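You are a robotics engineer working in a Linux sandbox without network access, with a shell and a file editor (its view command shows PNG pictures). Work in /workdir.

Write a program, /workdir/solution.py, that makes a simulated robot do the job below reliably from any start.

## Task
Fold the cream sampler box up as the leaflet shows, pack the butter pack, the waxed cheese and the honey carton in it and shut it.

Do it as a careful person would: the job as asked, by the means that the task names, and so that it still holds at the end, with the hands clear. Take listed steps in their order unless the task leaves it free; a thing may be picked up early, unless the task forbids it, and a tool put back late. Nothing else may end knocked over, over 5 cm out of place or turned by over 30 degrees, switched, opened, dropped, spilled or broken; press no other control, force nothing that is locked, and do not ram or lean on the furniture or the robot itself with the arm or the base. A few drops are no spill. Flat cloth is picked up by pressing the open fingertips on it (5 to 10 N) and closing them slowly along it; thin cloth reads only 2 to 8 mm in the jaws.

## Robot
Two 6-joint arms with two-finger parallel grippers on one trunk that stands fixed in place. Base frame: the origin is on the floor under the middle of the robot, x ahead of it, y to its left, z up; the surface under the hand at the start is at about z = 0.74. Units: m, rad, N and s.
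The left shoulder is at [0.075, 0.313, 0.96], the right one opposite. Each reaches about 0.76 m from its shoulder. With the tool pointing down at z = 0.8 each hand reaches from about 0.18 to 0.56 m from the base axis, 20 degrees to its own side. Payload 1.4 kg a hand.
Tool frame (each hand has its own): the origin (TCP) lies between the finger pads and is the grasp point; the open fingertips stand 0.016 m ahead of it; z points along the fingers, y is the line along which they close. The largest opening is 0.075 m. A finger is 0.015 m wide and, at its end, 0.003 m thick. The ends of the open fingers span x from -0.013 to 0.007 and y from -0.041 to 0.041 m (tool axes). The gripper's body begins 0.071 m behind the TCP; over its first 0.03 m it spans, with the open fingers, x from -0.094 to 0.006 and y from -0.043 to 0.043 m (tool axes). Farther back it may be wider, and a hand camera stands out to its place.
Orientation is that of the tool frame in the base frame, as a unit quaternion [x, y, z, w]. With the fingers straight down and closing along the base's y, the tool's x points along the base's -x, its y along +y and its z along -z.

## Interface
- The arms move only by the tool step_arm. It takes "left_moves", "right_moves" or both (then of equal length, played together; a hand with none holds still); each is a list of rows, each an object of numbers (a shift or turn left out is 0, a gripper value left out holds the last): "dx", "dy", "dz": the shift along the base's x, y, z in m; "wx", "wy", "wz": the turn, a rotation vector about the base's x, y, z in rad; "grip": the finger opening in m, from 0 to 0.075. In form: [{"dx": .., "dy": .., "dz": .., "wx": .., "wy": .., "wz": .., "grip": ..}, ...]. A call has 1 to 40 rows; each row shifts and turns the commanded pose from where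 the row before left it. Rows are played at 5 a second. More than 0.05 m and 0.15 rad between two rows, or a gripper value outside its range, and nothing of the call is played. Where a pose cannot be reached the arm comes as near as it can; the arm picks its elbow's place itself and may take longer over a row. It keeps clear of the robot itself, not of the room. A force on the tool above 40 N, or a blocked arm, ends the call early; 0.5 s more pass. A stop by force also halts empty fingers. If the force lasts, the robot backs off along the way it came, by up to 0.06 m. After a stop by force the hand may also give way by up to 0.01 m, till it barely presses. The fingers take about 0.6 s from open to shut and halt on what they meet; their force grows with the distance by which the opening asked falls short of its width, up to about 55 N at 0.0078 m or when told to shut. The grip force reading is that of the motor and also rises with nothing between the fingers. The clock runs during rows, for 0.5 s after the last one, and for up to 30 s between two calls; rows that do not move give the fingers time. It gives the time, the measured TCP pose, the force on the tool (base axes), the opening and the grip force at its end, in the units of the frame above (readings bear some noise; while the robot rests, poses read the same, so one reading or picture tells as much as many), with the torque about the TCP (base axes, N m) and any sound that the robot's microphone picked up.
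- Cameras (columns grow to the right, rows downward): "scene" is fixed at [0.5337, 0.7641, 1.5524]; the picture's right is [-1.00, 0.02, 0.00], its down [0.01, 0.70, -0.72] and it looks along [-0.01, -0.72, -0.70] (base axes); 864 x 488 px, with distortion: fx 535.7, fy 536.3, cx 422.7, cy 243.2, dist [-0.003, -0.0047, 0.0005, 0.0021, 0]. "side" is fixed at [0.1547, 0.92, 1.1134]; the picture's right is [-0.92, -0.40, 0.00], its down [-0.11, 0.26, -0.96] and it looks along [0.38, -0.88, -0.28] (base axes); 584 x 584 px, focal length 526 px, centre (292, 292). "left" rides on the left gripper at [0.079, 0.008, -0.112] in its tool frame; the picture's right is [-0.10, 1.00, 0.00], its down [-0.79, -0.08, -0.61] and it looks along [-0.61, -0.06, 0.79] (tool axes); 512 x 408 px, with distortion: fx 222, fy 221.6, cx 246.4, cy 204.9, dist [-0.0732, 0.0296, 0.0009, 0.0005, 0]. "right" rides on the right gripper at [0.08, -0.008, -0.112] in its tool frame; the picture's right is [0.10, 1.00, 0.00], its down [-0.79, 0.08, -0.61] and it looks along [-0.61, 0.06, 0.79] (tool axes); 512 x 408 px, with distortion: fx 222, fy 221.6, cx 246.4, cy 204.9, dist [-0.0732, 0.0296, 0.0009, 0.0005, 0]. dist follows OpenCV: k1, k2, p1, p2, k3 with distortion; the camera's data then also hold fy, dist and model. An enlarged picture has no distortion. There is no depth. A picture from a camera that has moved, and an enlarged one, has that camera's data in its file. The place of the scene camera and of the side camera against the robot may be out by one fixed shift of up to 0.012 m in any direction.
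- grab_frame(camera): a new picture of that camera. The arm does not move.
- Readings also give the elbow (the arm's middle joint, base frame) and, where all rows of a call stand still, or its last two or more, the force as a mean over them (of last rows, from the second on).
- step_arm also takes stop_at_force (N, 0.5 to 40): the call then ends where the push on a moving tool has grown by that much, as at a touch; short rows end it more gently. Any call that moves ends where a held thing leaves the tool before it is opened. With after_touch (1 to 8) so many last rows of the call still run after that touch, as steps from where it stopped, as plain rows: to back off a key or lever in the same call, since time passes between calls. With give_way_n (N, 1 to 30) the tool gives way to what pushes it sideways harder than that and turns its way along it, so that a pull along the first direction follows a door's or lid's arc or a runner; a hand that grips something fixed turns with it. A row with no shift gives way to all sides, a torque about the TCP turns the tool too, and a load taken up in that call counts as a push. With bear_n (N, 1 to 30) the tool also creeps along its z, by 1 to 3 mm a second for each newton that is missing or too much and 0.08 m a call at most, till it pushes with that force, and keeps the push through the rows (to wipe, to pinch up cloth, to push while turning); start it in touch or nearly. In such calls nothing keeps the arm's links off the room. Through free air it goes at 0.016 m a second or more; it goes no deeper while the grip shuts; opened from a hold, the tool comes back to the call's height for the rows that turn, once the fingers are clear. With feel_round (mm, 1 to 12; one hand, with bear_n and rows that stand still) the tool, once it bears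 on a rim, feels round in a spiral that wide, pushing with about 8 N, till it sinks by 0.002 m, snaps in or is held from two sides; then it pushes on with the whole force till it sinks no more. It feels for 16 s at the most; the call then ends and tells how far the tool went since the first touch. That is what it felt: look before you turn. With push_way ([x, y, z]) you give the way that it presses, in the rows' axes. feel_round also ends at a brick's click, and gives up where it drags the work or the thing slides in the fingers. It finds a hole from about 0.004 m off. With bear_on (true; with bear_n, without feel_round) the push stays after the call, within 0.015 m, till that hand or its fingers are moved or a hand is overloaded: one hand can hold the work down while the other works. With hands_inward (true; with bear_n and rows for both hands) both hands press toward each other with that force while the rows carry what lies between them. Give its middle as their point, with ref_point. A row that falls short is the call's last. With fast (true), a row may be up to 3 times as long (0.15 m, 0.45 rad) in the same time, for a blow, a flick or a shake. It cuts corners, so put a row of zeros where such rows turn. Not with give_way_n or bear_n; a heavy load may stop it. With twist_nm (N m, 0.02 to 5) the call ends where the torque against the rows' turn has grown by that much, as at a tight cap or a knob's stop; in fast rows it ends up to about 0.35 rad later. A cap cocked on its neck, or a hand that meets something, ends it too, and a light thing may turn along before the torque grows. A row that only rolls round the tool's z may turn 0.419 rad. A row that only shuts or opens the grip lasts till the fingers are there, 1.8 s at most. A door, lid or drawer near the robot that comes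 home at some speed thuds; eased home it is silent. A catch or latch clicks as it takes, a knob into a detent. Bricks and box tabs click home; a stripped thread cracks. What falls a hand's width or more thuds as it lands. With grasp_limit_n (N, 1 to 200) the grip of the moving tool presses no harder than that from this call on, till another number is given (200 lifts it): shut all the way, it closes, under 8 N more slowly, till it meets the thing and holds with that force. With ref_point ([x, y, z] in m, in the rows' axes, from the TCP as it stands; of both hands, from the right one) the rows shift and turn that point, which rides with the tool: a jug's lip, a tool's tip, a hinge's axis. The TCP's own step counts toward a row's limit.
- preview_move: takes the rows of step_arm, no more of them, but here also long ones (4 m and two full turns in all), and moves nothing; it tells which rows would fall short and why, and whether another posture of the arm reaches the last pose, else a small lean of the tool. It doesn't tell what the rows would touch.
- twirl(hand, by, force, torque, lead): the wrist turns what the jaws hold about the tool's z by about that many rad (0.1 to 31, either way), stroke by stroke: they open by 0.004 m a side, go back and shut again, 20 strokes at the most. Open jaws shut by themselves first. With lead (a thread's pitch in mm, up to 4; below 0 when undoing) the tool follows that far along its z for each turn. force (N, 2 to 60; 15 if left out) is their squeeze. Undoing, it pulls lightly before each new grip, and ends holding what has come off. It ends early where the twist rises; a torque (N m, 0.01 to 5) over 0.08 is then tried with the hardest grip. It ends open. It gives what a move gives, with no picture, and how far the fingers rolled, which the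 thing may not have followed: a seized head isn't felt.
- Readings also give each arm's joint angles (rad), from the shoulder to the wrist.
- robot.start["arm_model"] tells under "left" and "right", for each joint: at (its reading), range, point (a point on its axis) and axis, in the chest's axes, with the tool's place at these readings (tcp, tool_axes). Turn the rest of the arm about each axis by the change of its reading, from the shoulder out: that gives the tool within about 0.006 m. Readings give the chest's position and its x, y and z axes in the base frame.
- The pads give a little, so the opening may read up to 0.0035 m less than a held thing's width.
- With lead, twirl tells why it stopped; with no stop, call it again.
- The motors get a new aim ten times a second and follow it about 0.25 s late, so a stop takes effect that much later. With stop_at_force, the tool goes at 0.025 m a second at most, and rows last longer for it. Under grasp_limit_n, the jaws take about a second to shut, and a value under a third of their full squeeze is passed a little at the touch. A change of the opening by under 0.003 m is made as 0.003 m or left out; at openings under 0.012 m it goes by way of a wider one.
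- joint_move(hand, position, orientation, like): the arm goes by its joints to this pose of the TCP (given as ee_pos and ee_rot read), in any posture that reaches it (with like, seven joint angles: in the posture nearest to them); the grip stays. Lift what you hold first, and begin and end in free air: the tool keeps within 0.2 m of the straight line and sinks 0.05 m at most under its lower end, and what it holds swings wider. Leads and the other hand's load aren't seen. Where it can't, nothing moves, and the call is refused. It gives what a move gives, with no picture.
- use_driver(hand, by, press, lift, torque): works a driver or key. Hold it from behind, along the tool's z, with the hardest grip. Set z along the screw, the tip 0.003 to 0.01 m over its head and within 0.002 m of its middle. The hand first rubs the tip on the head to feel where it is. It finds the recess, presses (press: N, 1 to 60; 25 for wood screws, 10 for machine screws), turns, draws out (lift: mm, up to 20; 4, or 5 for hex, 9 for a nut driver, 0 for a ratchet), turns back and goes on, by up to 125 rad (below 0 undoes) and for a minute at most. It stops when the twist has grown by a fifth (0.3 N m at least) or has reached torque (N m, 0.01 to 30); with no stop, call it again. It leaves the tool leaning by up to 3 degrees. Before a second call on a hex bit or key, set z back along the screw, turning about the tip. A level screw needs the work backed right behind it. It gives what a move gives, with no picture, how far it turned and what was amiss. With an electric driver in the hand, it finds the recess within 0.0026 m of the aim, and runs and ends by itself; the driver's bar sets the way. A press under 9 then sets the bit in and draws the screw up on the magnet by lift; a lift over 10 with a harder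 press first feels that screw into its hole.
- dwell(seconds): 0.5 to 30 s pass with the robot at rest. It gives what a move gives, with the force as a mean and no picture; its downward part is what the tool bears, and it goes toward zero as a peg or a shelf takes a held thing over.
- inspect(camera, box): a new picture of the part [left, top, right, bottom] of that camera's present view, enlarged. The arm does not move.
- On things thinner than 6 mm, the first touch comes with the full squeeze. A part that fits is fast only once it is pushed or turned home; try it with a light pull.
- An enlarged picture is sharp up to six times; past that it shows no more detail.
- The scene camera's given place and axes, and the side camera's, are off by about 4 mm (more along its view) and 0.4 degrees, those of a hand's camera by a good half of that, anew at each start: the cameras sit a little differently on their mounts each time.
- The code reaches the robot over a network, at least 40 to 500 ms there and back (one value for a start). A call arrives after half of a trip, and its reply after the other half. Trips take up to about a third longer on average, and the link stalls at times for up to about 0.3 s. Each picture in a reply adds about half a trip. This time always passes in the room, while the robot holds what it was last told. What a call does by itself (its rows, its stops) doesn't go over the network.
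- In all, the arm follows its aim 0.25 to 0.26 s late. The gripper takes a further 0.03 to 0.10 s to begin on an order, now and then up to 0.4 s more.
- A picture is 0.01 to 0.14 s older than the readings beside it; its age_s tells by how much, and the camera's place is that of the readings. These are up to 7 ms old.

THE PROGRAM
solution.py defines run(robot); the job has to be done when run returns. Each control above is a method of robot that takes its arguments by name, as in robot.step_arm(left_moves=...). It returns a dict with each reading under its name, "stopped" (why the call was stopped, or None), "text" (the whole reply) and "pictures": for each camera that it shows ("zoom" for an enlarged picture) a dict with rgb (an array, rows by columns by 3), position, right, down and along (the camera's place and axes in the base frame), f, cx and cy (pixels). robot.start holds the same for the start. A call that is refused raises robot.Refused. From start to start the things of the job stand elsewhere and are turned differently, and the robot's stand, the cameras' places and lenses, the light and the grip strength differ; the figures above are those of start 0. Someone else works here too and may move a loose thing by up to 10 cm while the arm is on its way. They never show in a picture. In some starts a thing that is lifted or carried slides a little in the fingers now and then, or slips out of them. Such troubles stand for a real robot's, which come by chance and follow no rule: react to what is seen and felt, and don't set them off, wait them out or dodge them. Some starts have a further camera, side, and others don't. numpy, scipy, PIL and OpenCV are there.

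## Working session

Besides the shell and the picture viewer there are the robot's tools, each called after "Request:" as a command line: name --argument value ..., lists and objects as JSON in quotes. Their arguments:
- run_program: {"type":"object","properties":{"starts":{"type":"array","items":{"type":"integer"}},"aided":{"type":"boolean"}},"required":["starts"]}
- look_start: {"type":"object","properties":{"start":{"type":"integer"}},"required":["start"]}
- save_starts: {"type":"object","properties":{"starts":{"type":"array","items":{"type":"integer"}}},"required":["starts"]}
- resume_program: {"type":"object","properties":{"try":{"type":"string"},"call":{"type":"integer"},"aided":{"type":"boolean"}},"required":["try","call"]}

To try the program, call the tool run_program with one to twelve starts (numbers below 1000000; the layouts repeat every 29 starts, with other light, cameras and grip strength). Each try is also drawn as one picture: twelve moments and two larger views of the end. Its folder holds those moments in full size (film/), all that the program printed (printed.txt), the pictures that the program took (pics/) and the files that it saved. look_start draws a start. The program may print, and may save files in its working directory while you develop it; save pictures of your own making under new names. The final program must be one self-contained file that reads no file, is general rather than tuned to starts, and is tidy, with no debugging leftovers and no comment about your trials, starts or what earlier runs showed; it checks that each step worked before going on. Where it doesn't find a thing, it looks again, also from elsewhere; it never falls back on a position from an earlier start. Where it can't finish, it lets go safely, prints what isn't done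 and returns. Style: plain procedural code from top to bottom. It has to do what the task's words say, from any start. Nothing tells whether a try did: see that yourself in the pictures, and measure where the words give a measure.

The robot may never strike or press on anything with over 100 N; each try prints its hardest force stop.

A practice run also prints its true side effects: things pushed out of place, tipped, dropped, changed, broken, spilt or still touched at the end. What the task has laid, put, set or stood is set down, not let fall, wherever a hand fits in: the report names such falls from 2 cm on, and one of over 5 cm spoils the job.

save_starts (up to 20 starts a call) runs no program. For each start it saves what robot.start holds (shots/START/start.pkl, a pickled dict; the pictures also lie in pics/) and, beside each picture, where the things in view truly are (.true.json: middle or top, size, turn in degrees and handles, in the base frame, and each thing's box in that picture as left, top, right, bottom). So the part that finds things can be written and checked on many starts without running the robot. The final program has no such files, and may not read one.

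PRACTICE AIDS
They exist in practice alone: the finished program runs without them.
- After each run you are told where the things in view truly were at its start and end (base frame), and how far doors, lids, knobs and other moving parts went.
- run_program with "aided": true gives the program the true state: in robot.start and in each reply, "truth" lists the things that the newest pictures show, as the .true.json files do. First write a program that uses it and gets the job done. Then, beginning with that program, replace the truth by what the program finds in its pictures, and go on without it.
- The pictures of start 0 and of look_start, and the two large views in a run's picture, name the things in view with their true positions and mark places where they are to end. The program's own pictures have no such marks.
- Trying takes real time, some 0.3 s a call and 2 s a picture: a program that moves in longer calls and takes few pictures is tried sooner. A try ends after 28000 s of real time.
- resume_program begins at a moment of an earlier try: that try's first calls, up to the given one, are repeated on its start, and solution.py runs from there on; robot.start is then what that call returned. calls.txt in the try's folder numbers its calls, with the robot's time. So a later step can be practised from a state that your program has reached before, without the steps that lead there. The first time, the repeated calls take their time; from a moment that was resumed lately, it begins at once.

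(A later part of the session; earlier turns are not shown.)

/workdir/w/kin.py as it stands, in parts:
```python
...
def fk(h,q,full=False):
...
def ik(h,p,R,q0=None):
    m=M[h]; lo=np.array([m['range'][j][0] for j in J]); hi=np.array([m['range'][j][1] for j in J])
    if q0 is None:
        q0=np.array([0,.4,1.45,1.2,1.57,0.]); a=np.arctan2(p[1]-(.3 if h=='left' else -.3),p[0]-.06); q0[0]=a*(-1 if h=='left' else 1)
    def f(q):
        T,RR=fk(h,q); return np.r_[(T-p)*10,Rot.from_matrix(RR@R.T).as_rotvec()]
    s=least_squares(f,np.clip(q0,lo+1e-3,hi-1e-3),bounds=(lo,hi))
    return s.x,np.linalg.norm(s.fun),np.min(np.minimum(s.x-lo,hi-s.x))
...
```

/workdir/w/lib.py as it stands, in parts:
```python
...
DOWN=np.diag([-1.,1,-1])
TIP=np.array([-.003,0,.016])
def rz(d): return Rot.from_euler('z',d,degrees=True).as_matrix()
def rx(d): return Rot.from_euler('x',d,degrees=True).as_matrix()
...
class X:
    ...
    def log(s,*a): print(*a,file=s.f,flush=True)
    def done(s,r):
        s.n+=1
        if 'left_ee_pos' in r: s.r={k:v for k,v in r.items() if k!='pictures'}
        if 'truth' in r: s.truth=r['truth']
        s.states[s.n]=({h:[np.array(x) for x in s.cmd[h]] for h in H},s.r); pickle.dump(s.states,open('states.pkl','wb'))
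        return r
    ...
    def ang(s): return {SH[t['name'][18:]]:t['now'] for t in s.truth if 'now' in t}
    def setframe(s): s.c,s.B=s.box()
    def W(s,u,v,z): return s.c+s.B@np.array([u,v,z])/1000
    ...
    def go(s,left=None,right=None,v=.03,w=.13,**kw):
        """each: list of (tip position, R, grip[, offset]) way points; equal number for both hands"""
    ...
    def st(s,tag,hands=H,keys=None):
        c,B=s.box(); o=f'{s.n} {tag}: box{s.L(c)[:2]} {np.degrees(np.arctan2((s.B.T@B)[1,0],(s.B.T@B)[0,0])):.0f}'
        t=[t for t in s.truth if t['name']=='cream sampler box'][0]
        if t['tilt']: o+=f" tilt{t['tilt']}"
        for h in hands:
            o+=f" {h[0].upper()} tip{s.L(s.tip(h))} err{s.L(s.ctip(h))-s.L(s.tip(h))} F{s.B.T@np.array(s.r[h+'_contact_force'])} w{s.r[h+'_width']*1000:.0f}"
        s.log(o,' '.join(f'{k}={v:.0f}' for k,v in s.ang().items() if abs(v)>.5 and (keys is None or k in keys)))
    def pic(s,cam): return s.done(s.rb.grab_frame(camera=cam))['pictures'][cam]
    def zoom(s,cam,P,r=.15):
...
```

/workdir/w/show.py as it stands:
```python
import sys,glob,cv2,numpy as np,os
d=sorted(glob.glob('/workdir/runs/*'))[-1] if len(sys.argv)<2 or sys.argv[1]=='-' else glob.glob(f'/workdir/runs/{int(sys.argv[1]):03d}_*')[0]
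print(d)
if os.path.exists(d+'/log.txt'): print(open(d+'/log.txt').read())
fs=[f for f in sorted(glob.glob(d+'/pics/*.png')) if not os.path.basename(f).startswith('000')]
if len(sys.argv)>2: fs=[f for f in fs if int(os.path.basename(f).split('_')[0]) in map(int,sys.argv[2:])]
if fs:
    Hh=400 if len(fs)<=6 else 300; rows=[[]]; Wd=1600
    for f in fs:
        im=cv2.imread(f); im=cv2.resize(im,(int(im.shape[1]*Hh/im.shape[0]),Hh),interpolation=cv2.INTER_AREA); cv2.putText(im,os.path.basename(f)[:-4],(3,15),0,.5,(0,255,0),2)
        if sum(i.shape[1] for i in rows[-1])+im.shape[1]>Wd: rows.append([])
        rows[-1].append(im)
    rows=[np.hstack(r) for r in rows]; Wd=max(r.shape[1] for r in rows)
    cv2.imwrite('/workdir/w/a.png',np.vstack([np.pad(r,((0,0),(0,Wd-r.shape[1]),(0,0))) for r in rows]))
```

View /workdir/w/a.png

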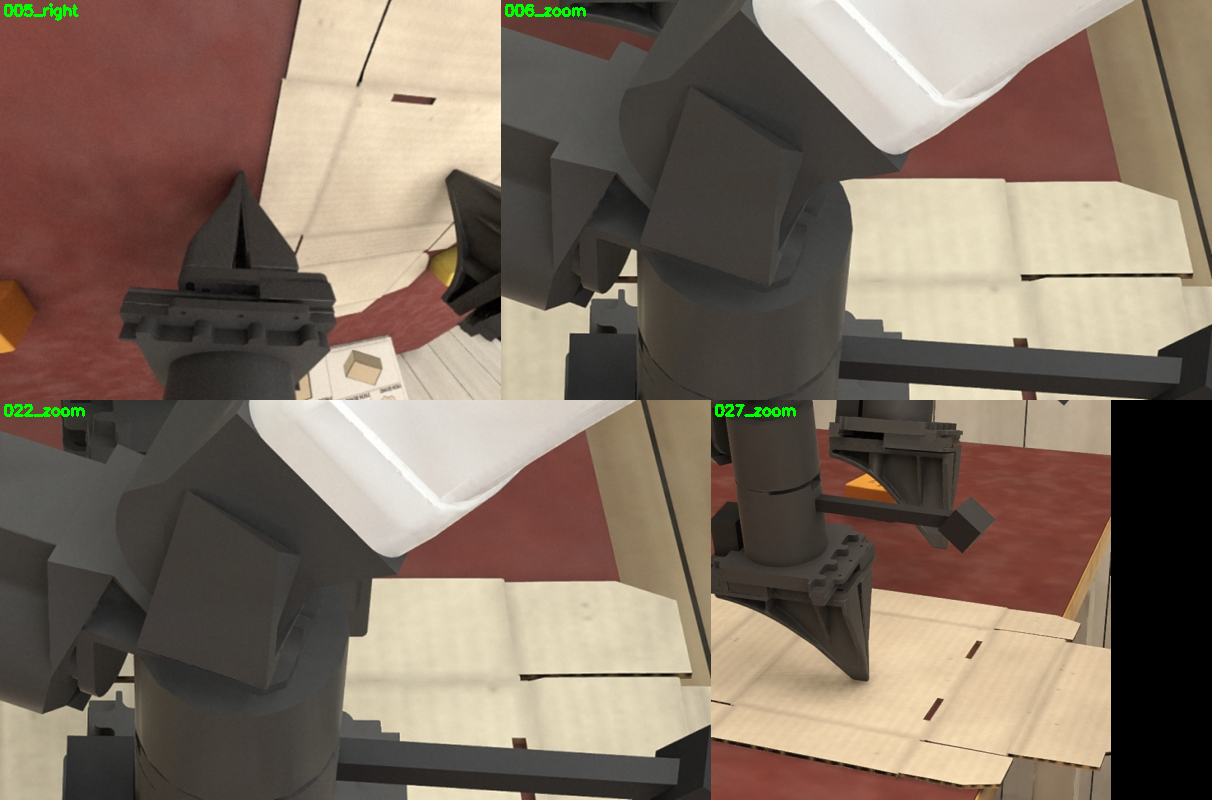

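```bash
cd /workdir; tail -8 runs/004_start0/calls.txt; cat > solution.py << 'EOF'
import sys; sys.path.insert(0,'/workdir/w')
from lib import *
def run(robot):
    x=X(robot); x.setframe(); W=x.W; B=x.B
    RL=B@rx(-15)@DOWN; RR=B@rx(35)@DOWN
    x.go(left=(W(0,150,60),B@rz(-65)@DOWN,0),right=(W(0,-170,60),RR,0)); x.st('above')
    x.zoom('side',W(0,150,100),.07)
    x.go(left=(W(0,150,60),B@rz(23)@DOWN,0.02)); x.zoom('side',W(0,150,100),.07)
    x.go(left=(W(0,150,60),B@rz(-65)@DOWN,0.02)); x.zoom('side',W(0,150,70),.03)
    x.go(left=(W(0,20,15),RL,0),right=(W(0,-165,15),RR,0)); x.st('near')
    x.go(left=(W(0,20,-18),RL,0),v=.01); x.st('down')
    for t in (35,50,60):
        RR=B@rx(t)@DOWN
        x.go(right=[(W(0,-168,15),RR,0),(W(0,-165,-3),RR,0)],v=.01); x.st(f'down{t}',['right'])
        for v in (-150,-140,-130):
            x.go(right=(W(0,v,-3),RR,0),v=.005); x.st(f'push{v}',['right'])
        x.pic('right')
        for v,z in ((-130,4),(-130,10),(-130,16)):
            x.go(right=(W(0,v,z),RR,0),v=.005); x.st(f'lift{v},{z}',['right'])
        if x.ang()['Rs']>3: break
        x.go(right=(W(0,-168,20),RR,0))
    for v,z in ((-125,25),(-120,35),(-110,42),(-100,44),(-90,44),(-80,40)):
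        x.go(right=(W(0,v,z),RR,0),v=.005); x.st(f'lift{v},{z}',['right'])
    x.pic('right')
    x.go(right=(W(0,-160,44),RR,0),v=.01); x.st('back')
    x.done(robot.dwell(seconds=5)); x.st('wait')
    x.zoom('side',W(0,-60,20),.15)
EOF
```

```text
15 17.1 s step_arm
16 18.3 s step_arm
17 19.5 s step_arm
18 20.7 s step_arm
19 20.7 s inspect
20 23.1 s step_arm
21 28.7 s dwell
22 28.8 s inspect
```

Request:
run_program --starts '[0]' --aided true

```text
start 0: the program ran to its end; ended at 57 s after 45 calls; force stops 0; side effects: sampler is still touched; picture: runs/005_start0/film.png
truly, at the start (base frame, m): cream sampler box middle [0.39, 0.058, 0.741], turned -91.0 degrees; butter pack middle [0.53, 0.231, 0.756], turned 123.0 degrees; cream sampler box inside top [0.392, 0.058, 0.743], turned -91.0 degrees; waxed cheese middle [0.478, 0.353, 0.756], turned -108.0 degrees; honey carton middle [0.494, -0.32, 0.756], turned 81.0 degrees; cream sampler box right front ear middle [0.295, -0.067, 0.741], turned to -0.0 degrees (shut 90.0, open 0.0); cream sampler box right side middle [0.387, -0.069, 0.741], turned to 0.0 degrees (shut 90.0, open 0.0); cream sampler box front wall middle [0.298, 0.06, 0.741], turned to -0.0 degrees (shut 90.0, open 0.0); cream sampler box wall top middle [0.269, 0.061, 0.741], turned to -0.0 degrees (shut 90.0, open 0.0); cream sampler box right back ear middle [0.479, -0.07, 0.741], turned to 0.0 degrees (shut 90.0, open 0.0); cream sampler box inner wall middle [0.241, 0.061, 0.741], turned to -0.0 degrees (shut 90.0, open 0.0); cream sampler box back wall middle [0.482, 0.056, 0.741], turned to -0.0 degrees (shut 90.0, open 0.0); cream sampler box right lid wing middle [0.57, -0.061, 0.741], turned to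 0.0 degrees (shut 90.0, open 0.0); cream sampler box left front ear middle [0.3, 0.187, 0.741], turned to -0.0 degrees (shut 90.0, open 0.0); cream sampler box left side middle [0.393, 0.185, 0.741], turned to 0.0 degrees (shut 90.0, open 0.0); cream sampler box lid middle [0.569, 0.055, 0.741], turned to -0.0 degrees (shut 90.0, open 0.0)
truly, at the end (base frame, m): cream sampler box middle [0.39, 0.061, 0.741], turned -91.0 degrees; butter pack middle [0.53, 0.231, 0.756], turned 123.0 degrees; cream sampler box inside top [0.392, 0.061, 0.743], turned -91.0 degrees; waxed cheese middle [0.478, 0.353, 0.756], turned -108.0 degrees; honey carton middle [0.494, -0.32, 0.756], turned 81.0 degrees; cream sampler box right side middle [0.388, -0.066, 0.742], turned to 0.8 degrees (shut 90.0, open 0.0); cream sampler box left side middle [0.393, 0.188, 0.742], turned to 0.0 degrees (shut 90.0, open 0.0); cream sampler box back wall middle [0.483, 0.059, 0.741], turned to 0.0 degrees (shut 90.0, open 0.0); cream sampler box front wall middle [0.298, 0.063, 0.742], turned to 0.0 degrees (shut 90.0, open 0.0); cream sampler box right front ear middle [0.295, -0.064, 0.742], turned to 0.0 degrees (shut 90.0, open 0.0); cream sampler box right back ear middle [0.48, -0.068, 0.742], turned to 0.0 degrees (shut 90.0, open 0.0); cream sampler box wall top middle [0.269, 0.063, 0.742], turned to -0.0 degrees (shut 90.0, open 0.0); cream sampler box left back ear middle [0.485, 0.186, 0.742], turned to 0.0 degrees (shut 90.0, open 0.0); cream sampler box left front ear middle [0.301, 0.19, 0.742], turned to -0.0 degrees (shut 90.0, open 0.0); cream sampler box inner wall middle [0.241, 0.064, 0.742], turned to -0.0 degrees (shut 90.0, open 0.0); cream sampler box lid middle [0.57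, 0.057, 0.742], turned to -0.0 degrees (shut 90.0, open 0.0)
truly, parts that move: cream sampler box right front ear turns from 90 (shut) to 0 (open) degrees: -0 at the start, -0 to -0 on the way, 0 at the end; cream sampler box right side turns from 90 (shut) to 0 (open) degrees: 0 at the start, 0 to 2.6 on the way, 0.8 at the end; cream sampler box front wall turns from 90 (shut) to 0 (open) degrees: -0 at the start, -0 to -0 on the way, 0 at the end; cream sampler box wall top turns from 90 (shut) to 0 (open) degrees: -0 at the start, -0 to -0 on the way, -0 at the end; cream sampler box right back ear turns from 90 (shut) to 0 (open) degrees: 0 at the start, 0 to 0 on the way, 0 at the end; cream sampler box inner wall turns from 90 (shut) to 0 (open) degrees: -0 at the start, -0 to -0 on the way, -0 at the end; cream sampler box back wall turns from 90 (shut) to 0 (open) degrees: -0 at the start, -0 to -0 on the way, 0 at the end; cream sampler box right lid wing turns from 90 (shut) to 0 (open) degrees: 0 at the start, 0 to 0 on the way, -0 at the end
```

```bash
cd /workdir; python3 w/show.py
```

```text
/workdir/runs/005_start0
1 above: box[0. 0.] -0 L tip[  1.2 150.3  61. ] err[-1.2 -0.3 -1. ] F[ 2.7 -0.6 -0.1] w0 R tip[   1.7 -169.6   62.6] err[-1.7 -0.4 -2.6] F[ 3.2  1.8 -0.5] w0 
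7 near: box[0. 0.] -0 L tip[ 3.3 21.  17. ] err[-3.3 -1.  -2. ] F[ 4.2 -0.7 -0.9] w0 R tip[   2.4 -165.4   16.5] err[-2.4  0.4 -1.5] F[0.3 0.2 0.5] w0 
8 down: box[0. 0.] -0 L tip[ 3.4 21.1  4.3] err[ -3.4  -1.1 -22.3] F[-0.7  3.2 10.7] w0 R tip[   2.4 -165.3   16.5] err[-2.4  0.3 -1.5] F[ 0.9 -1.7  1.1] w0 
9 down35: box[0. 0.] -0 R tip[   1.9 -165.    -0.6] err[-1.9 -0.  -2.4] F[-1.5 -1.7  3.6] w0 
10 push-150: box[0. 0.] -0 R tip[   1.7 -151.4   -0.2] err[-1.7  1.4 -2.8] F[-0.6 -0.5  1. ] w0 
11 push-140: box[0. 0.] -0 R tip[   0.8 -148.2    0. ] err[-0.8  8.2 -3. ] F[-2.6 -6.3  4.4] w0 
12 push-130: box[0. 0.] -0 R tip[   0.7 -147.5   -0. ] err[-0.7 17.5 -3. ] F[-2.4 -9.6  8. ] w0 
14 lift-130,4: box[0. 0.] -0 R tip[   0.7 -147.7    0.5] err[-0.7 17.7  3.5] F[-0.4 -5.9  2.2] w0 
15 lift-130,10: box[0. 0.] -0 R tip[   0.9 -147.7    0.7] err[-0.9 17.7  9.3] F[ 1.3 -6.1  1. ] w0 
16 lift-130,16: box[0. 0.] -0 R tip[  -3.9 -135.8    9.9] err[3.9 5.8 6.1] F[-0.4 -0.7 -1.4] w0 
18 down50: box[0. 0.] -0 R tip[   0.4 -166.7   -0.8] err[-0.4  1.7 -2.2] F[-5.2 -0.2  4.1] w0 
19 push-150: box[0. 0.] -0 R tip[   1.1 -151.2   -0.5] err[-1.1  1.2 -2.5] F[-1.6  0.1  1.3] w0 
20 push-140: box[0. 0.] -0 R tip[   1.3 -147.8   -0.1] err[-1.3  7.8 -2.9] F[-0.7 -6.4  2.9] w0 
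21 push-130: box[-0.  2.] -0 R tip[   1.7 -145.5   -0.2] err[-1.7 15.5 -2.8] F[ -0.2 -10.1   5.2] w0 
23 lift-130,4: box[-0.  2.] -0 R tip[   2.  -145.5    0.6] err[-2.  15.5  3.4] F[ 1.  -8.6  2.8] w0 
24 lift-130,10: box[-0.  2.] -0 R tip[   2.3 -145.8    1.1] err[-2.3 15.8  8.9] F[ 0.5 -6.6  0.3] w0 
25 lift-130,16: box[-0.  2.] -0 R tip[   2.3 -145.8    3.7] err[-2.3 15.8 12.3] F[ 2.  -6.8 -1.2] w0 Rs=3
27 down60: box[-0.  2.] -0 R tip[   0.6 -164.6   -1. ] err[-0.6 -0.4 -2. ] F[-1.  -0.8  2.4] w0 Rs=1
28 push-150: box[-0.  2.] -0 R tip[   3.4 -149.6   -0. ] err[-3.4 -0.4 -3. ] F[ 0.9 -1.2  1.5] w0 Rs=1
29 push-140: box[-0.  2.] -0 R tip[   4.5 -146.4   -0.6] err[-4.5  6.4 -2.4] F[ 0.5 -6.6  2.4] w0 Rs=1
30 push-130: box[-0.1  3. ] -0 R tip[  10.  -144.2   -0.2] err[-10.   14.2  -2.8] F[  1.1 -10.2   3.6] w0 Rs=1
32 lift-130,4: box[-0.1  3. ] -0 R tip[   7.9 -144.2    0.4] err[-7.9 14.2  3.6] F[ 1.2 -8.7  0.7] w0 Rs=1
33 lift-130,10: box[-0.1  3. ] -0 R tip[   6.3 -144.6    0.8] err[-6.3 14.6  9.2] F[ 1.4 -6.7 -1.7] w0 Rs=1
34 lift-130,16: box[-0.1  3. ] -0 R tip[  -0.2 -132.9    8. ] err[0.2 2.9 8. ] F[ 0.1 -0.4 -0.9] w0 Rs=1
36 lift-125,25: box[-0.1  3. ] -0 R tip[   0.9 -125.3   23.4] err[-0.9  0.3  1.6] F[ 3.4 -1.2 -2.6] w0 Rs=1
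37 lift-120,35: box[-0.1  3. ] -0 R tip[   1.4 -120.    33.5] err[-1.4 -0.   1.5] F[ 3.6 -0.6 -2. ] w0 Rs=1
38 lift-110,42: box[-0.1  3. ] -0 R tip[  -0.2 -111.1   39.5] err[0.2 1.1 2.5] F[ 1.3 -0.5 -0.6] w0 Rs=1
39 lift-100,44: box[-0.1  3. ] -0 R tip[  -0.6 -100.8   41.4] err[0.6 0.8 2.6] F[ 1.1  0.  -0.5] w0 Rs=1
40 lift-90,44: box[-0.1  3. ] -0 R tip[ -0.8 -91.4  42.4] err[0.8 1.4 1.6] F[ 1.  -0.2 -2.5] w0 Rs=1
41 lift-80,40: box[-0.1  3. ] -0 R tip[  1.1 -81.   42.7] err[-1.1  1.  -2.7] F[ 0.2 -0.5  0.6] w0 Rs=1
43 back: box[-0.1  3. ] -0 L tip[ 3.6 22.8  4.3] err[ -3.6  -2.8 -22.3] F[-2.4  3.6 11.5] w0 R tip[  -1.4 -159.4   40.6] err[ 1.4 -0.6  3.4] F[-2.9  0.7  0.6] w0 Rs=1
44 wait: box[-0.1  3. ] -0 L tip[ 3.6 22.8  4.3] err[ -3.6  -2.8 -22.3] F[-0.5  4.1 12.2] w0 R tip[  -1.2 -159.4   40.9] err[ 1.2 -0.6  3.1] F[-0.   1.  -0.8] w0 Rs=1
```

View /workdir/w/a.png

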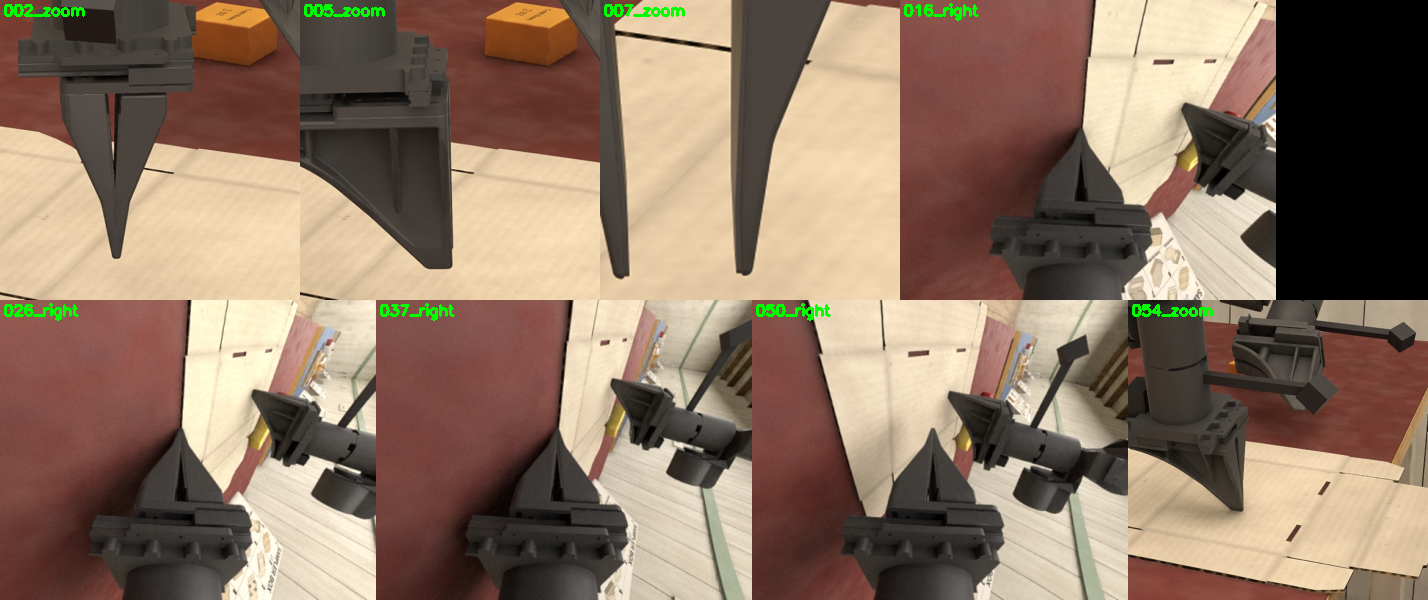

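```bash
cd /workdir; cat > solution.py << 'EOF'
import sys; sys.path.insert(0,'/workdir/w')
from lib import *
def run(robot):
    x=X(robot); x.setframe(); W=x.W; B=x.B
    RL=B@rx(-15)@DOWN; RR=B@rx(55)@DOWN; g=.016; off=TIP+[0,-g/2-.0015,0]
    x.go(left=(W(0,20,60),RL,0),right=(W(0,-170,60),RR,g))
    x.go(left=(W(0,20,-18),RL,0),v=.01); x.st('down')
    x.go(right=[(W(0,-168,15),RR,g,off),(W(0,-165,-5),RR,g,off)],v=.01); x.st(f'down',['right'])
    for v in (-150,-140,-130):
        x.go(right=(W(0,v,-5),RR,g,off),v=.005); x.st(f'push{v}',['right'])
    x.done(robot.inspect(camera='right',box=[190,130,290,210]))
    for v,z in ((-130,4),(-130,10),(-130,14),(-130,18),(-128,22),(-125,25),(-120,30),(-110,35),(-100,35),(-90,35),(-80,35)):
        x.go(right=(W(0,v,z),RR,g,off),v=.005); x.st(f'lift{v},{z}',['right'])
    x.pic('right')
    x.go(right=(W(0,-160,44),RR,g,off),v=.01); x.st('back')
    x.done(robot.dwell(seconds=5)); x.st('wait')
    x.zoom('side',W(0,-60,20),.15)
EOF
```

```text
(no output)
```

Request:
run_program --starts '[0]' --aided true

```text
start 0: the program ran to its end; ended at 31 s after 22 calls; force stops 0; side effects: sampler is still touched; picture: runs/006_start0/film.png
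truly, at the start (base frame, m): cream sampler box middle [0.39, 0.058, 0.741], turned -91.0 degrees; butter pack middle [0.53, 0.231, 0.756], turned 123.0 degrees; cream sampler box inside top [0.392, 0.058, 0.743], turned -91.0 degrees; waxed cheese middle [0.478, 0.353, 0.756], turned -108.0 degrees; honey carton middle [0.494, -0.32, 0.756], turned 81.0 degrees; cream sampler box right front ear middle [0.295, -0.067, 0.741], turned to -0.0 degrees (shut 90.0, open 0.0); cream sampler box right side middle [0.387, -0.069, 0.741], turned to 0.0 degrees (shut 90.0, open 0.0); cream sampler box front wall middle [0.298, 0.06, 0.741], turned to -0.0 degrees (shut 90.0, open 0.0); cream sampler box wall top middle [0.269, 0.061, 0.741], turned to -0.0 degrees (shut 90.0, open 0.0); cream sampler box right back ear middle [0.479, -0.07, 0.741], turned to 0.0 degrees (shut 90.0, open 0.0); cream sampler box inner wall middle [0.241, 0.061, 0.741], turned to -0.0 degrees (shut 90.0, open 0.0); cream sampler box back wall middle [0.482, 0.056, 0.741], turned to -0.0 degrees (shut 90.0, open 0.0); cream sampler box right lid wing middle [0.57, -0.061, 0.741], turned to 0.0 degrees (shut 90.0, open 0.0); cream sampler box left front ear middle [0.3, 0.187, 0.741], turned to -0.0 degrees (shut 90.0, open 0.0); cream sampler box left side middle [0.393, 0.185, 0.741], turned to 0.0 degrees (shut 90.0, open 0.0); cream sampler box lid middle [0.569, 0.055, 0.741], turned to -0.0 degrees (shut 90.0, open 0.0)
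truly, at the end (base frame, m): cream sampler box middle [0.39, 0.061, 0.741], turned -91.0 degrees; butter pack middle [0.53, 0.231, 0.756], turned 123.0 degrees; cream sampler box inside top [0.392, 0.061, 0.743], turned -91.0 degrees; waxed cheese middle [0.478, 0.353, 0.756], turned -108.0 degrees; honey carton middle [0.494, -0.32, 0.756], turned 81.0 degrees; cream sampler box right side middle [0.387, -0.066, 0.741], turned to 0.0 degrees (shut 90.0, open 0.0); cream sampler box left side middle [0.393, 0.188, 0.742], turned to 0.0 degrees (shut 90.0, open 0.0); cream sampler box back wall middle [0.483, 0.059, 0.741], turned to 0.0 degrees (shut 90.0, open 0.0); cream sampler box front wall middle [0.298, 0.063, 0.742], turned to 0.0 degrees (shut 90.0, open 0.0); cream sampler box right front ear middle [0.295, -0.063, 0.742], turned to -0.0 degrees (shut 90.0, open 0.0); cream sampler box right back ear middle [0.479, -0.068, 0.742], turned to 0.1 degrees (shut 90.0, open 0.0); cream sampler box wall top middle [0.269, 0.064, 0.742], turned to -0.0 degrees (shut 90.0, open 0.0); cream sampler box left back ear middle [0.485, 0.186, 0.742], turned to 0.0 degrees (shut 90.0, open 0.0); cream sampler box left front ear middle [0.301, 0.19, 0.742], turned to -0.0 degrees (shut 90.0, open 0.0); cream sampler box inner wall middle [0.241, 0.065, 0.742], turned to -0.0 degrees (shut 90.0, open 0.0); cream sampler box lid middle [0.57, 0.057, 0.742], turned to -0.0 degrees (shut 90.0, open 0.0)
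truly, parts that move: cream sampler box right front ear turns from 90 (shut) to 0 (open) degrees: -0 at the start, -0 to -0 on the way, -0 at the end; cream sampler box right side turns from 90 (shut) to 0 (open) degrees: 0 at the start, 0 to 0 on the way, 0 at the end; cream sampler box front wall turns from 90 (shut) to 0 (open) degrees: -0 at the start, -0 to -0 on the way, 0 at the end; cream sampler box wall top turns from 90 (shut) to 0 (open) degrees: -0 at the start, -0 to -0 on the way, -0 at the end; cream sampler box right back ear turns from 90 (shut) to 0 (open) degrees: 0 at the start, 0 to 0.1 on the way, 0.1 at the end; cream sampler box inner wall turns from 90 (shut) to 0 (open) degrees: -0 at the start, -0 to -0 on the way, -0 at the end; cream sampler box back wall turns from 90 (shut) to 0 (open) degrees: -0 at the start, -0 to -0 on the way, 0 at the end; cream sampler box right lid wing turns from 90 (shut) to 0 (open) degrees: 0 at the start, 0 to 0 on the way, -0 at the end
```

```bash
cd /workdir; python3 w/show.py
```

```text
/workdir/runs/006_start0
2 down: box[0. 0.] -0 L tip[ 2.3 20.6  4.3] err[ -2.3  -0.6 -22.3] F[-3.1  2.4 11.3] w0 R tip[  -0.8 -170.    60.8] err[ 0.8 -0.  -0.8] F[-1.2 -0.1  0.2] w16 
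3 down: box[0. 0.] -0 R tip[   0.6 -160.4    6.9] err[-0.6  0.8 -4.1] F[-0.3 -1.1  2.8] w16 
4 push-150: box[0. 0.] -0 R tip[   3.2 -145.3    7.4] err[-3.2  0.7 -4.6] F[-1.5 -1.4  0.8] w16 
5 push-140: box[0. 0.] -0 R tip[   6.  -141.8    7.4] err[-6.   7.2 -4.6] F[-0.2 -6.2  3.3] w16 
6 push-130: box[-0.1  3. ] -0 R tip[   9.7 -138.1    7.6] err[-9.7 13.5 -4.9] F[ 0.1 -9.7  4.2] w16 
8 lift-130,4: box[-0.1  3. ] -0 R tip[   6.3 -138.2    8.1] err[-6.3 13.6  3.7] F[ 1.1 -6.8  0.8] w16 
9 lift-130,10: box[-0.1  4. ] -0 R tip[   4.7 -136.9   11.2] err[-4.7 12.3  6.6] F[ 2.8 -4.8 -0.7] w16 
10 lift-130,14: box[-0.1  4. ] -0 R tip[   0.3 -126.6   17. ] err[-0.3  2.   4.8] F[ 1.   0.8 -0.8] w16 
11 lift-130,18: box[-0.1  3. ] -0 R tip[   1.6 -125.8   21. ] err[-1.6  1.3  4.8] F[ 0.9  0.1 -1.6] w16 
12 lift-128,22: box[-0.1  3. ] -0 R tip[   2.2 -124.8   25.1] err[-2.2  2.2  4.7] F[ 0.5 -0.5 -0.5] w16 
13 lift-125,25: box[-0.1  3. ] -0 R tip[   1.4 -122.2   28.6] err[-1.4  2.6  4.2] F[ 1.   0.3 -0.5] w16 
14 lift-120,30: box[-0.1  3. ] -0 R tip[   0.3 -115.5   34.7] err[-0.3  0.9  3.1] F[ 2.9 -0.  -1.6] w16 
15 lift-110,35: box[-0.1  3. ] -0 R tip[  -1.7 -104.7   40.2] err[1.7 0.2 2.5] F[-0.1 -0.6 -0.9] w16 
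16 lift-100,35: box[-0.1  3. ] -0 R tip[ -2.8 -95.8  41.4] err[2.8 1.3 1.3] F[-0.7 -0.3  0.9] w16 
17 lift-90,35: box[-0.1  3. ] -0 R tip[ -0.8 -85.3  43.5] err[ 0.8  0.7 -0.7] F[-1.1 -0.6 -0.4] w16 
18 lift-80,35: box[-0.1  3. ] -0 R tip[ -0.4 -75.2  44. ] err[ 0.4  0.6 -1.2] F[ 0.5 -1.   0. ] w16 
20 back: box[-0.1  3. ] -0 L tip[ 2.9 22.8  4.3] err[ -2.9  -2.8 -22.3] F[-1.   3.9 11.3] w0 R tip[  -1.3 -155.    48.3] err[1.3 0.4 3.5] F[-0.1  0.6 -0.2] w16 
21 wait: box[-0.1  3. ] -0 L tip[ 2.9 22.6  4.3] err[ -2.9  -2.6 -22.3] F[-1.9  3.3 11. ] w0 R tip[  -1.1 -155.1   48.3] err[1.1 0.5 3.5] F[ 0.2  0.1 -0.4] w16 
```

View /workdir/w/a.png

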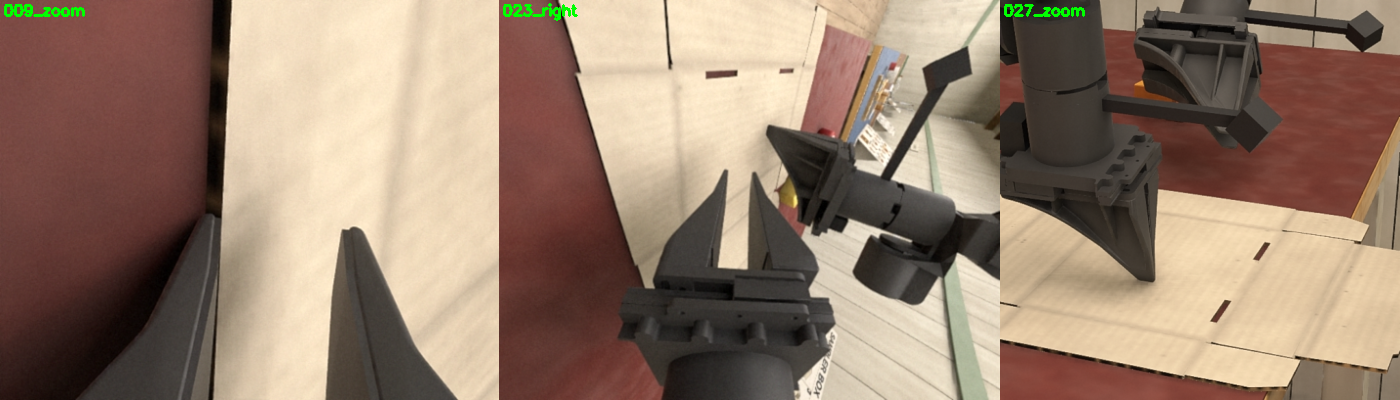

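```bash
cd /workdir
cat > solution.py << 'EOF'
import sys; sys.path.insert(0,'/workdir/w')
from lib import *
def run(robot):
    x=X(robot); x.setframe(); W=x.W; B=x.B
    RL=B@rx(-30)@DOWN; RR=B@rx(50)@DOWN; g=0; off=TIP
    x.go(left=(W(0,20,60),RL,0),right=(W(0,-170,60),RR,g))
    x.go(left=[(W(0,20,0),RL,0),(W(0,5,-35),RL,0)],v=.01); x.st('down')
    x.go(right=[(W(0,-168,15),RR,g,off),(W(0,-165,-4),RR,g,off)],v=.01); x.st(f'down',['right'])
    for v in (-140,-120):
        x.go(right=(W(0,v,-4),RR,g,off),v=.005); x.st(f'push{v}',['right'])
    x.done(robot.inspect(camera='right',box=[190,130,290,210]))
    for v,z in ((-120,10),(-120,14),(-120,18),(-120,22),(-120,26),(-120,30),(-120,35),(-110,35),(-100,35),(-90,35),(-80,35)):
        x.go(right=(W(0,v,z),RR,g,off),v=.005); x.st(f'lift{v},{z}',['right'])
        if z==22: x.done(robot.inspect(camera='right',box=[190,130,290,210]))
    x.pic('right')
    x.go(right=(W(0,-160,44),RR,g,off),v=.01); x.st('back')
    x.done(robot.dwell(seconds=5)); x.st('wait')
    x.zoom('side',W(0,-60,20),.15)
EOF
```

```text
(no output)
```

Request:
run_program --starts '[0]' --aided true

```text
start 0: the program ran to its end; ended at 31 s after 22 calls; force stops 0; side effects: sampler is still touched; picture: runs/007_start0/film.png
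truly, at the start (base frame, m): cream sampler box middle [0.39, 0.058, 0.741], turned -91.0 degrees; butter pack middle [0.53, 0.231, 0.756], turned 123.0 degrees; cream sampler box inside top [0.392, 0.058, 0.743], turned -91.0 degrees; waxed cheese middle [0.478, 0.353, 0.756], turned -108.0 degrees; honey carton middle [0.494, -0.32, 0.756], turned 81.0 degrees; cream sampler box right front ear middle [0.295, -0.067, 0.741], turned to -0.0 degrees (shut 90.0, open 0.0); cream sampler box right side middle [0.387, -0.069, 0.741], turned to 0.0 degrees (shut 90.0, open 0.0); cream sampler box front wall middle [0.298, 0.06, 0.741], turned to -0.0 degrees (shut 90.0, open 0.0); cream sampler box wall top middle [0.269, 0.061, 0.741], turned to -0.0 degrees (shut 90.0, open 0.0); cream sampler box right back ear middle [0.479, -0.07, 0.741], turned to 0.0 degrees (shut 90.0, open 0.0); cream sampler box inner wall middle [0.241, 0.061, 0.741], turned to -0.0 degrees (shut 90.0, open 0.0); cream sampler box back wall middle [0.482, 0.056, 0.741], turned to -0.0 degrees (shut 90.0, open 0.0); cream sampler box right lid wing middle [0.57, -0.061, 0.741], turned to 0.0 degrees (shut 90.0, open 0.0); cream sampler box left front ear middle [0.3, 0.187, 0.741], turned to -0.0 degrees (shut 90.0, open 0.0); cream sampler box left side middle [0.393, 0.185, 0.741], turned to 0.0 degrees (shut 90.0, open 0.0); cream sampler box lid middle [0.569, 0.055, 0.741], turned to -0.0 degrees (shut 90.0, open 0.0)
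truly, at the end (base frame, m): cream sampler box middle [0.404, 0.057, 0.741], turned -93.0 degrees; butter pack middle [0.532, 0.234, 0.756], turned 127.0 degrees; cream sampler box inside top [0.405, 0.056, 0.743], turned -93.0 degrees; waxed cheese middle [0.478, 0.353, 0.756], turned -108.0 degrees; honey carton middle [0.494, -0.32, 0.756], turned 81.0 degrees; cream sampler box right side middle [0.397, -0.07, 0.742], turned to 0.0 degrees (shut 90.0, open 0.0); cream sampler box back wall middle [0.496, 0.052, 0.741], turned to 0.0 degrees (shut 90.0, open 0.0); cream sampler box front wall middle [0.311, 0.061, 0.742], turned to 0.0 degrees (shut 90.0, open 0.0); cream sampler box left side middle [0.41, 0.184, 0.742], turned to 0.2 degrees (shut 90.0, open 0.0); cream sampler box right front ear middle [0.305, -0.065, 0.742], turned to 0.5 degrees (shut 90.0, open 0.0); cream sampler box right back ear middle [0.489, -0.075, 0.742], turned to 1.1 degrees (shut 90.0, open 0.0); cream sampler box wall top middle [0.283, 0.063, 0.742], turned to -0.1 degrees (shut 90.0, open 0.0); cream sampler box left back ear middle [0.502, 0.179, 0.742], turned to 0.1 degrees (shut 90.0, open 0.0); cream sampler box left front ear middle [0.318, 0.188, 0.742], turned to 0.2 degrees (shut 90.0, open 0.0); cream sampler box inner wall middle [0.254, 0.064, 0.741], turned to -0.0 degrees (shut 90.0, open 0.0); cream sampler box lid middle [0.583, 0.047, 0.742], turned to -0.0 degrees (shut 90.0, open 0.0)
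truly, parts that move: cream sampler box right front ear turns from 90 (shut) to 0 (open) degrees: -0 at the start, -0 to 0.5 on the way, 0.5 at the end; cream sampler box right side turns from 90 (shut) to 0 (open) degrees: 0 at the start, 0 to 6.5 on the way, 0 at the end; cream sampler box front wall turns from 90 (shut) to 0 (open) degrees: -0 at the start, -0 to 0.2 on the way, 0 at the end; cream sampler box wall top turns from 90 (shut) to 0 (open) degrees: -0 at the start, -0.1 to -0 on the way, -0.1 at the end; cream sampler box right back ear turns from 90 (shut) to 0 (open) degrees: 0 at the start, 0 to 1.1 on the way, 1.1 at the end; cream sampler box inner wall turns from 90 (shut) to 0 (open) degrees: -0 at the start, -0 to -0 on the way, -0 at the end; cream sampler box back wall turns from 90 (shut) to 0 (open) degrees: -0 at the start, -0 to 0.1 on the way, 0 at the end; cream sampler box right lid wing turns from 90 (shut) to 0 (open) degrees: 0 at the start, 0 to 0 on the way, 0 at the end
```

```bash
cd /workdir; python3 w/show.py
```

```text
/workdir/runs/007_start0
2 down: box[  7.3 -15.9] -0 L tip[9.8 4.4 5.8] err[ -9.8   0.6 -40.8] F[-2.3  6.5 16.7] w0 R tip[   0.5 -169.7   61.3] err[-0.5 -0.3 -1.3] F[-0.4  1.2  0.8] w0 
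3 down: box[  7.3 -15.9] -0 R tip[   0.7 -166.6   -1. ] err[-0.7  1.6 -3. ] F[-3.5 -1.2  3.3] w0 
4 push-140: box[  7.3 -15.9] -0 R tip[   0.8 -163.1   -0.5] err[-0.8 23.1 -3.5] F[ -0.5 -15.8   7.5] w0 
5 push-120: box[  8.2 -13.9] -0 R tip[   1.4 -159.5   -0.6] err[-1.4 39.5 -3.4] F[ -2.5 -25.3  13.1] w0 
7 lift-120,10: box[  8.2 -13.9] -0 R tip[   2.  -160.1    0.8] err[-2.  40.1  9.2] F[  0.3 -20.1   5.1] w0 
8 lift-120,14: box[  8.2 -13.9] -0 R tip[   1.9 -160.1    0.7] err[-1.9 40.1 13.3] F[  0.1 -19.    5. ] w0 
9 lift-120,18: box[  8.2 -13.9] -0 R tip[   2.1 -160.1    1.1] err[-2.1 40.1 16.9] F[  0.4 -18.6   4.1] w0 
10 lift-120,22: box[  8.2 -13.9] -0 R tip[   2.3 -160.2    1.6] err[-2.3 40.2 20.4] F[  1.8 -16.5   2.6] w0 
12 lift-120,26: box[  8.2 -13.9] -0 R tip[   2.4 -160.2    1.9] err[-2.4 40.2 24.1] F[  2.6 -15.7   1.2] w0 
13 lift-120,30: box[  8.2 -13.9] -0 R tip[   2.4 -160.3    3.8] err[-2.4 40.3 26.2] F[  1.5 -13.9  -1.1] w0 Rs=2
14 lift-120,35: box[  8.2 -13.9] -0 R tip[   2.5 -159.9    7.7] err[-2.5 39.9 27.3] F[  2.1 -13.9  -1.5] w0 Rs=6
15 lift-110,35: box[  8.2 -13.9] -0 R tip[   2.4 -159.3    2.2] err[-2.4 49.3 32.8] F[  0.  -18.9   1.7] w0 
16 lift-100,35: box[  8.2 -12.9] -0 R tip[   2.6 -157.5    2.3] err[-2.6 57.5 32.7] F[ -0.2 -20.8   3.5] w0 
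17 lift-90,35: box[  9.2 -10.8] -0 R tip[   2.4 -155.     2.3] err[-2.4 65.  32.7] F[ -1.7 -23.2   5.1] w0 
18 lift-80,35: box[12.9  4.2] -2 R tip[   1.9 -132.     7.3] err[-1.9 52.  27.7] F[-1.8 -6.2  0.9] w0 Rbe=1
20 back: box[14.  -0.8] -2 L tip[16.8  5.1  6.1] err[-16.8  -0.1 -41.1] F[-1.   8.5 17.8] w0 R tip[   0.3 -160.2   40.7] err[-0.3  0.2  3.3] F[ 2.2  0.3 -1.4] w0 Rbe=1
21 wait: box[14.  -0.8] -2 L tip[16.8  4.3  6.2] err[-16.8   0.7 -41.2] F[-0.3  8.  17.3] w0 R tip[   0.3 -160.1   40.6] err[-0.3  0.1  3.4] F[-0.5  0.5 -1.5] w0 Rbe=1
```

View /workdir/w/a.png

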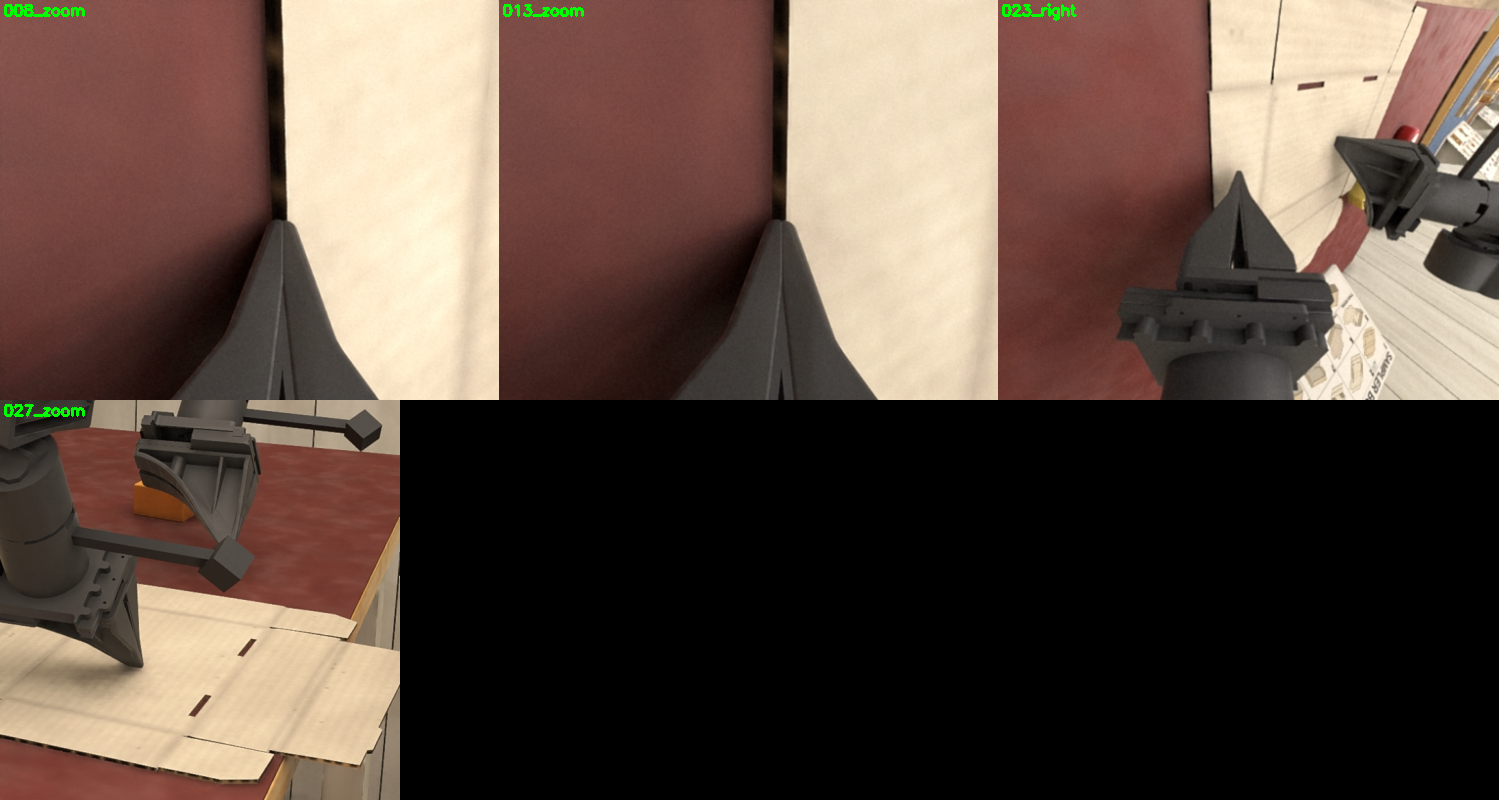

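```bash
cd /workdir; cat > w/fitk.py << 'EOF'
import sys,glob; sys.path.insert(0,'/workdir/w')
from kin import *
np.set_printoptions(precision=3,suppress=True,linewidth=200)
def jac(h,q):
    T,R=fk(h,q); Jm=np.zeros((6,6))
    for k in range(6):
        d=np.zeros(6); d[k]=1e-5; T2,R2=fk(h,q+d); Jm[:3,k]=(T2-T)/1e-5; Jm[3:,k]=Rot.from_matrix(R2@R.T).as_rotvec()/1e-5
    return Jm
D=[];T=[];E=[]
for f in sorted(glob.glob('/workdir/runs/*/states.pkl')):
    for n,(cmd,r) in pickle.load(open(f,'rb')).items():
        for h in ('left','right'):
            q=np.array(r[h+'_joint angles'])[J]; qc,e,_=ik(h,cmd[h][0],cmd[h][1],q)
            if e>1e-3: continue
            p,R=fk(h,q); E.append(np.r_[(p-r[h+'_ee_pos'])*1000,np.degrees(Rot.from_matrix(R@Rot.from_quat(r[h+'_ee_rot']).as_matrix().T).as_rotvec())])
            D.append(qc-q); T.append(-jac(h,q).T@np.r_[r[h+'_contact_force'],r[h+'_wrist_torque']])
D=np.array(D);T=np.array(T); print(len(D),'fk err',np.std(E,0),np.mean(E,0))
for k in range(6):
    a=np.polyfit(T[:,k],D[:,k],1); print(k,'kp',1/a[0],'off',a[1],'res tau',np.std(T[:,k]-(D[:,k]-a[1])/a[0]),'range',D[:,k].min(),D[:,k].max())
EOF
python3 w/fitk.py
```

```text
222 fk err [0.3   0.255 0.253 0.052 0.072 0.064] [-0.002  0.016  0.02  -0.006  0.     0.002]
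0 kp 79.65045479145283 off 0.0015047376529152927 res tau 0.5592762359994631 range -0.004812296961843487 0.10332195514658385
1 kp 70.1762474114652 off -4.054411831300532e-05 res tau 0.6500614257478968 range -0.018880308352163366 0.08129892012773765
2 kp 93.62352048852625 off 0.0012112532241653217 res tau 0.483190372199265 range -0.03180244088963735 0.02758264109939934
3 kp 18.481338528692664 off -0.014137742621499276 res tau 0.4550910452101946 range -0.12645011373952425 0.012614326849564317
4 kp 15.315265299034403 off -0.004105474264473442 res tau 0.29626091447429426 range -0.180608864712562 0.06543556479228907
5 kp 14.593575683604703 off 0.0013171940085118837 res tau 0.10269521047224178 range -0.011055163082672265 0.07725818341661544
```

```bash
cd /workdir; cat >> w/fitk.py << 'EOF'
for k in range(6):
    a=np.polyfit(D[:,k],T[:,k],1); print(k,a,np.std(T[:,k]-np.polyval(a,D[:,k])))
i=np.argsort(-np.abs(D[:,4]))[:24:2]; print(np.c_[D[i]*[80,80,80,10,10,10],T[i]].round(2))
EOF
python3 w/fitk.py | tail -18; python3 - << 'EOF'
import pickle
s=pickle.load(open('/workdir/runs/007_start0/states.pkl','rb'))
for n in (5,14): print({k:v for k,v in s[n][1].items() if k.startswith('right')})
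EOF
```

```text
0 [71.33   0.011] 0.5292581046684264
1 [64.073  0.172] 0.6211521140170149
2 [70.726  0.007] 0.41996640862216295
3 [ 9.793 -0.094] 0.3312774152144089
4 [11.49   0.051] 0.25661320785151515
5 [10.273  0.002] 0.08616250495172034
[[ 7.89  0.31 -2.54 -1.26 -1.81  0.77  7.01  0.24 -2.12 -1.44 -2.12  0.83]
 [ 5.56 -1.16 -1.43 -0.81 -1.67  0.59  5.94 -0.33 -1.47 -0.87 -1.98  0.73]
 [ 5.65  0.7  -2.1  -1.17 -1.63  0.54  1.71 -0.48 -1.34 -0.78 -0.41  0.05]
 [ 5.23 -1.28 -1.   -0.64 -1.23  0.38  4.68 -0.75 -0.82 -0.36 -1.71  0.49]
 [ 5.63 -0.47 -0.9  -0.79 -1.07  0.38  5.56  0.42 -0.37 -0.43 -1.51  0.44]
 [ 6.03 -0.37 -0.4  -0.92 -0.9   0.38  6.    0.61 -0.77 -0.71 -1.45  0.47]
 [ 6.59  0.97 -0.58 -1.07 -0.69  0.38  6.43  1.   -0.64 -0.64 -1.4   0.57]
 [ 2.62  6.5   1.81 -0.93  0.65 -0.05  2.23  6.    1.5  -1.02  0.99 -0.14]
 [ 2.86  6.5   1.97 -0.94  0.65 -0.05  2.97  6.07  1.59 -0.96  0.75 -0.06]
 [ 2.86  6.5   1.97 -0.94  0.65 -0.05  2.65  6.    1.29 -1.15  0.83 -0.1 ]
 [ 2.86  6.5   1.97 -0.94  0.65 -0.05  2.7   6.4   1.62 -1.03  0.94 -0.11]
 [ 2.86  6.5   1.97 -0.94  0.65 -0.05  2.83  6.72  2.13 -0.78  0.93 -0.17]]
{'right_ee_pos': [0.3853, -0.1132, 0.7503], 'right_ee_rot': [0.061, 0.91, 0.41, -0.017], 'right_contact_force': [-2.9, -25.3, 13.1], 'right_wrist_torque': [0.01, -0.22, 0.14], 'right_width': 0.0, 'right_finger_force': 41.8, 'right_joint angles': [0.157, 0.827, 0.0, 1.962, 0.148, 0.744, 0.38], 'right_elbow': [0.272, -0.266, 1.1389], "right joints allow a turn about the tool's z of": [1.571, -2.618]}
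{'right_ee_pos': [0.3861, -0.1124, 0.7597], 'right_ee_rot': [0.046, 0.932, 0.359, 0.004], 'right_contact_force': [1.9, -13.9, -1.5], 'right_wrist_torque': [-0.05, 0.11, 0.08], 'right_width': 0.0, 'right_finger_force': 41.6, 'right_joint angles': [0.197, 0.747, 0.0, 1.976, 0.195, 0.866, 0.379], 'right_elbow': [0.256, -0.261, 1.154], "right joints allow a turn about the tool's z of": [1.571, -2.618]}
```

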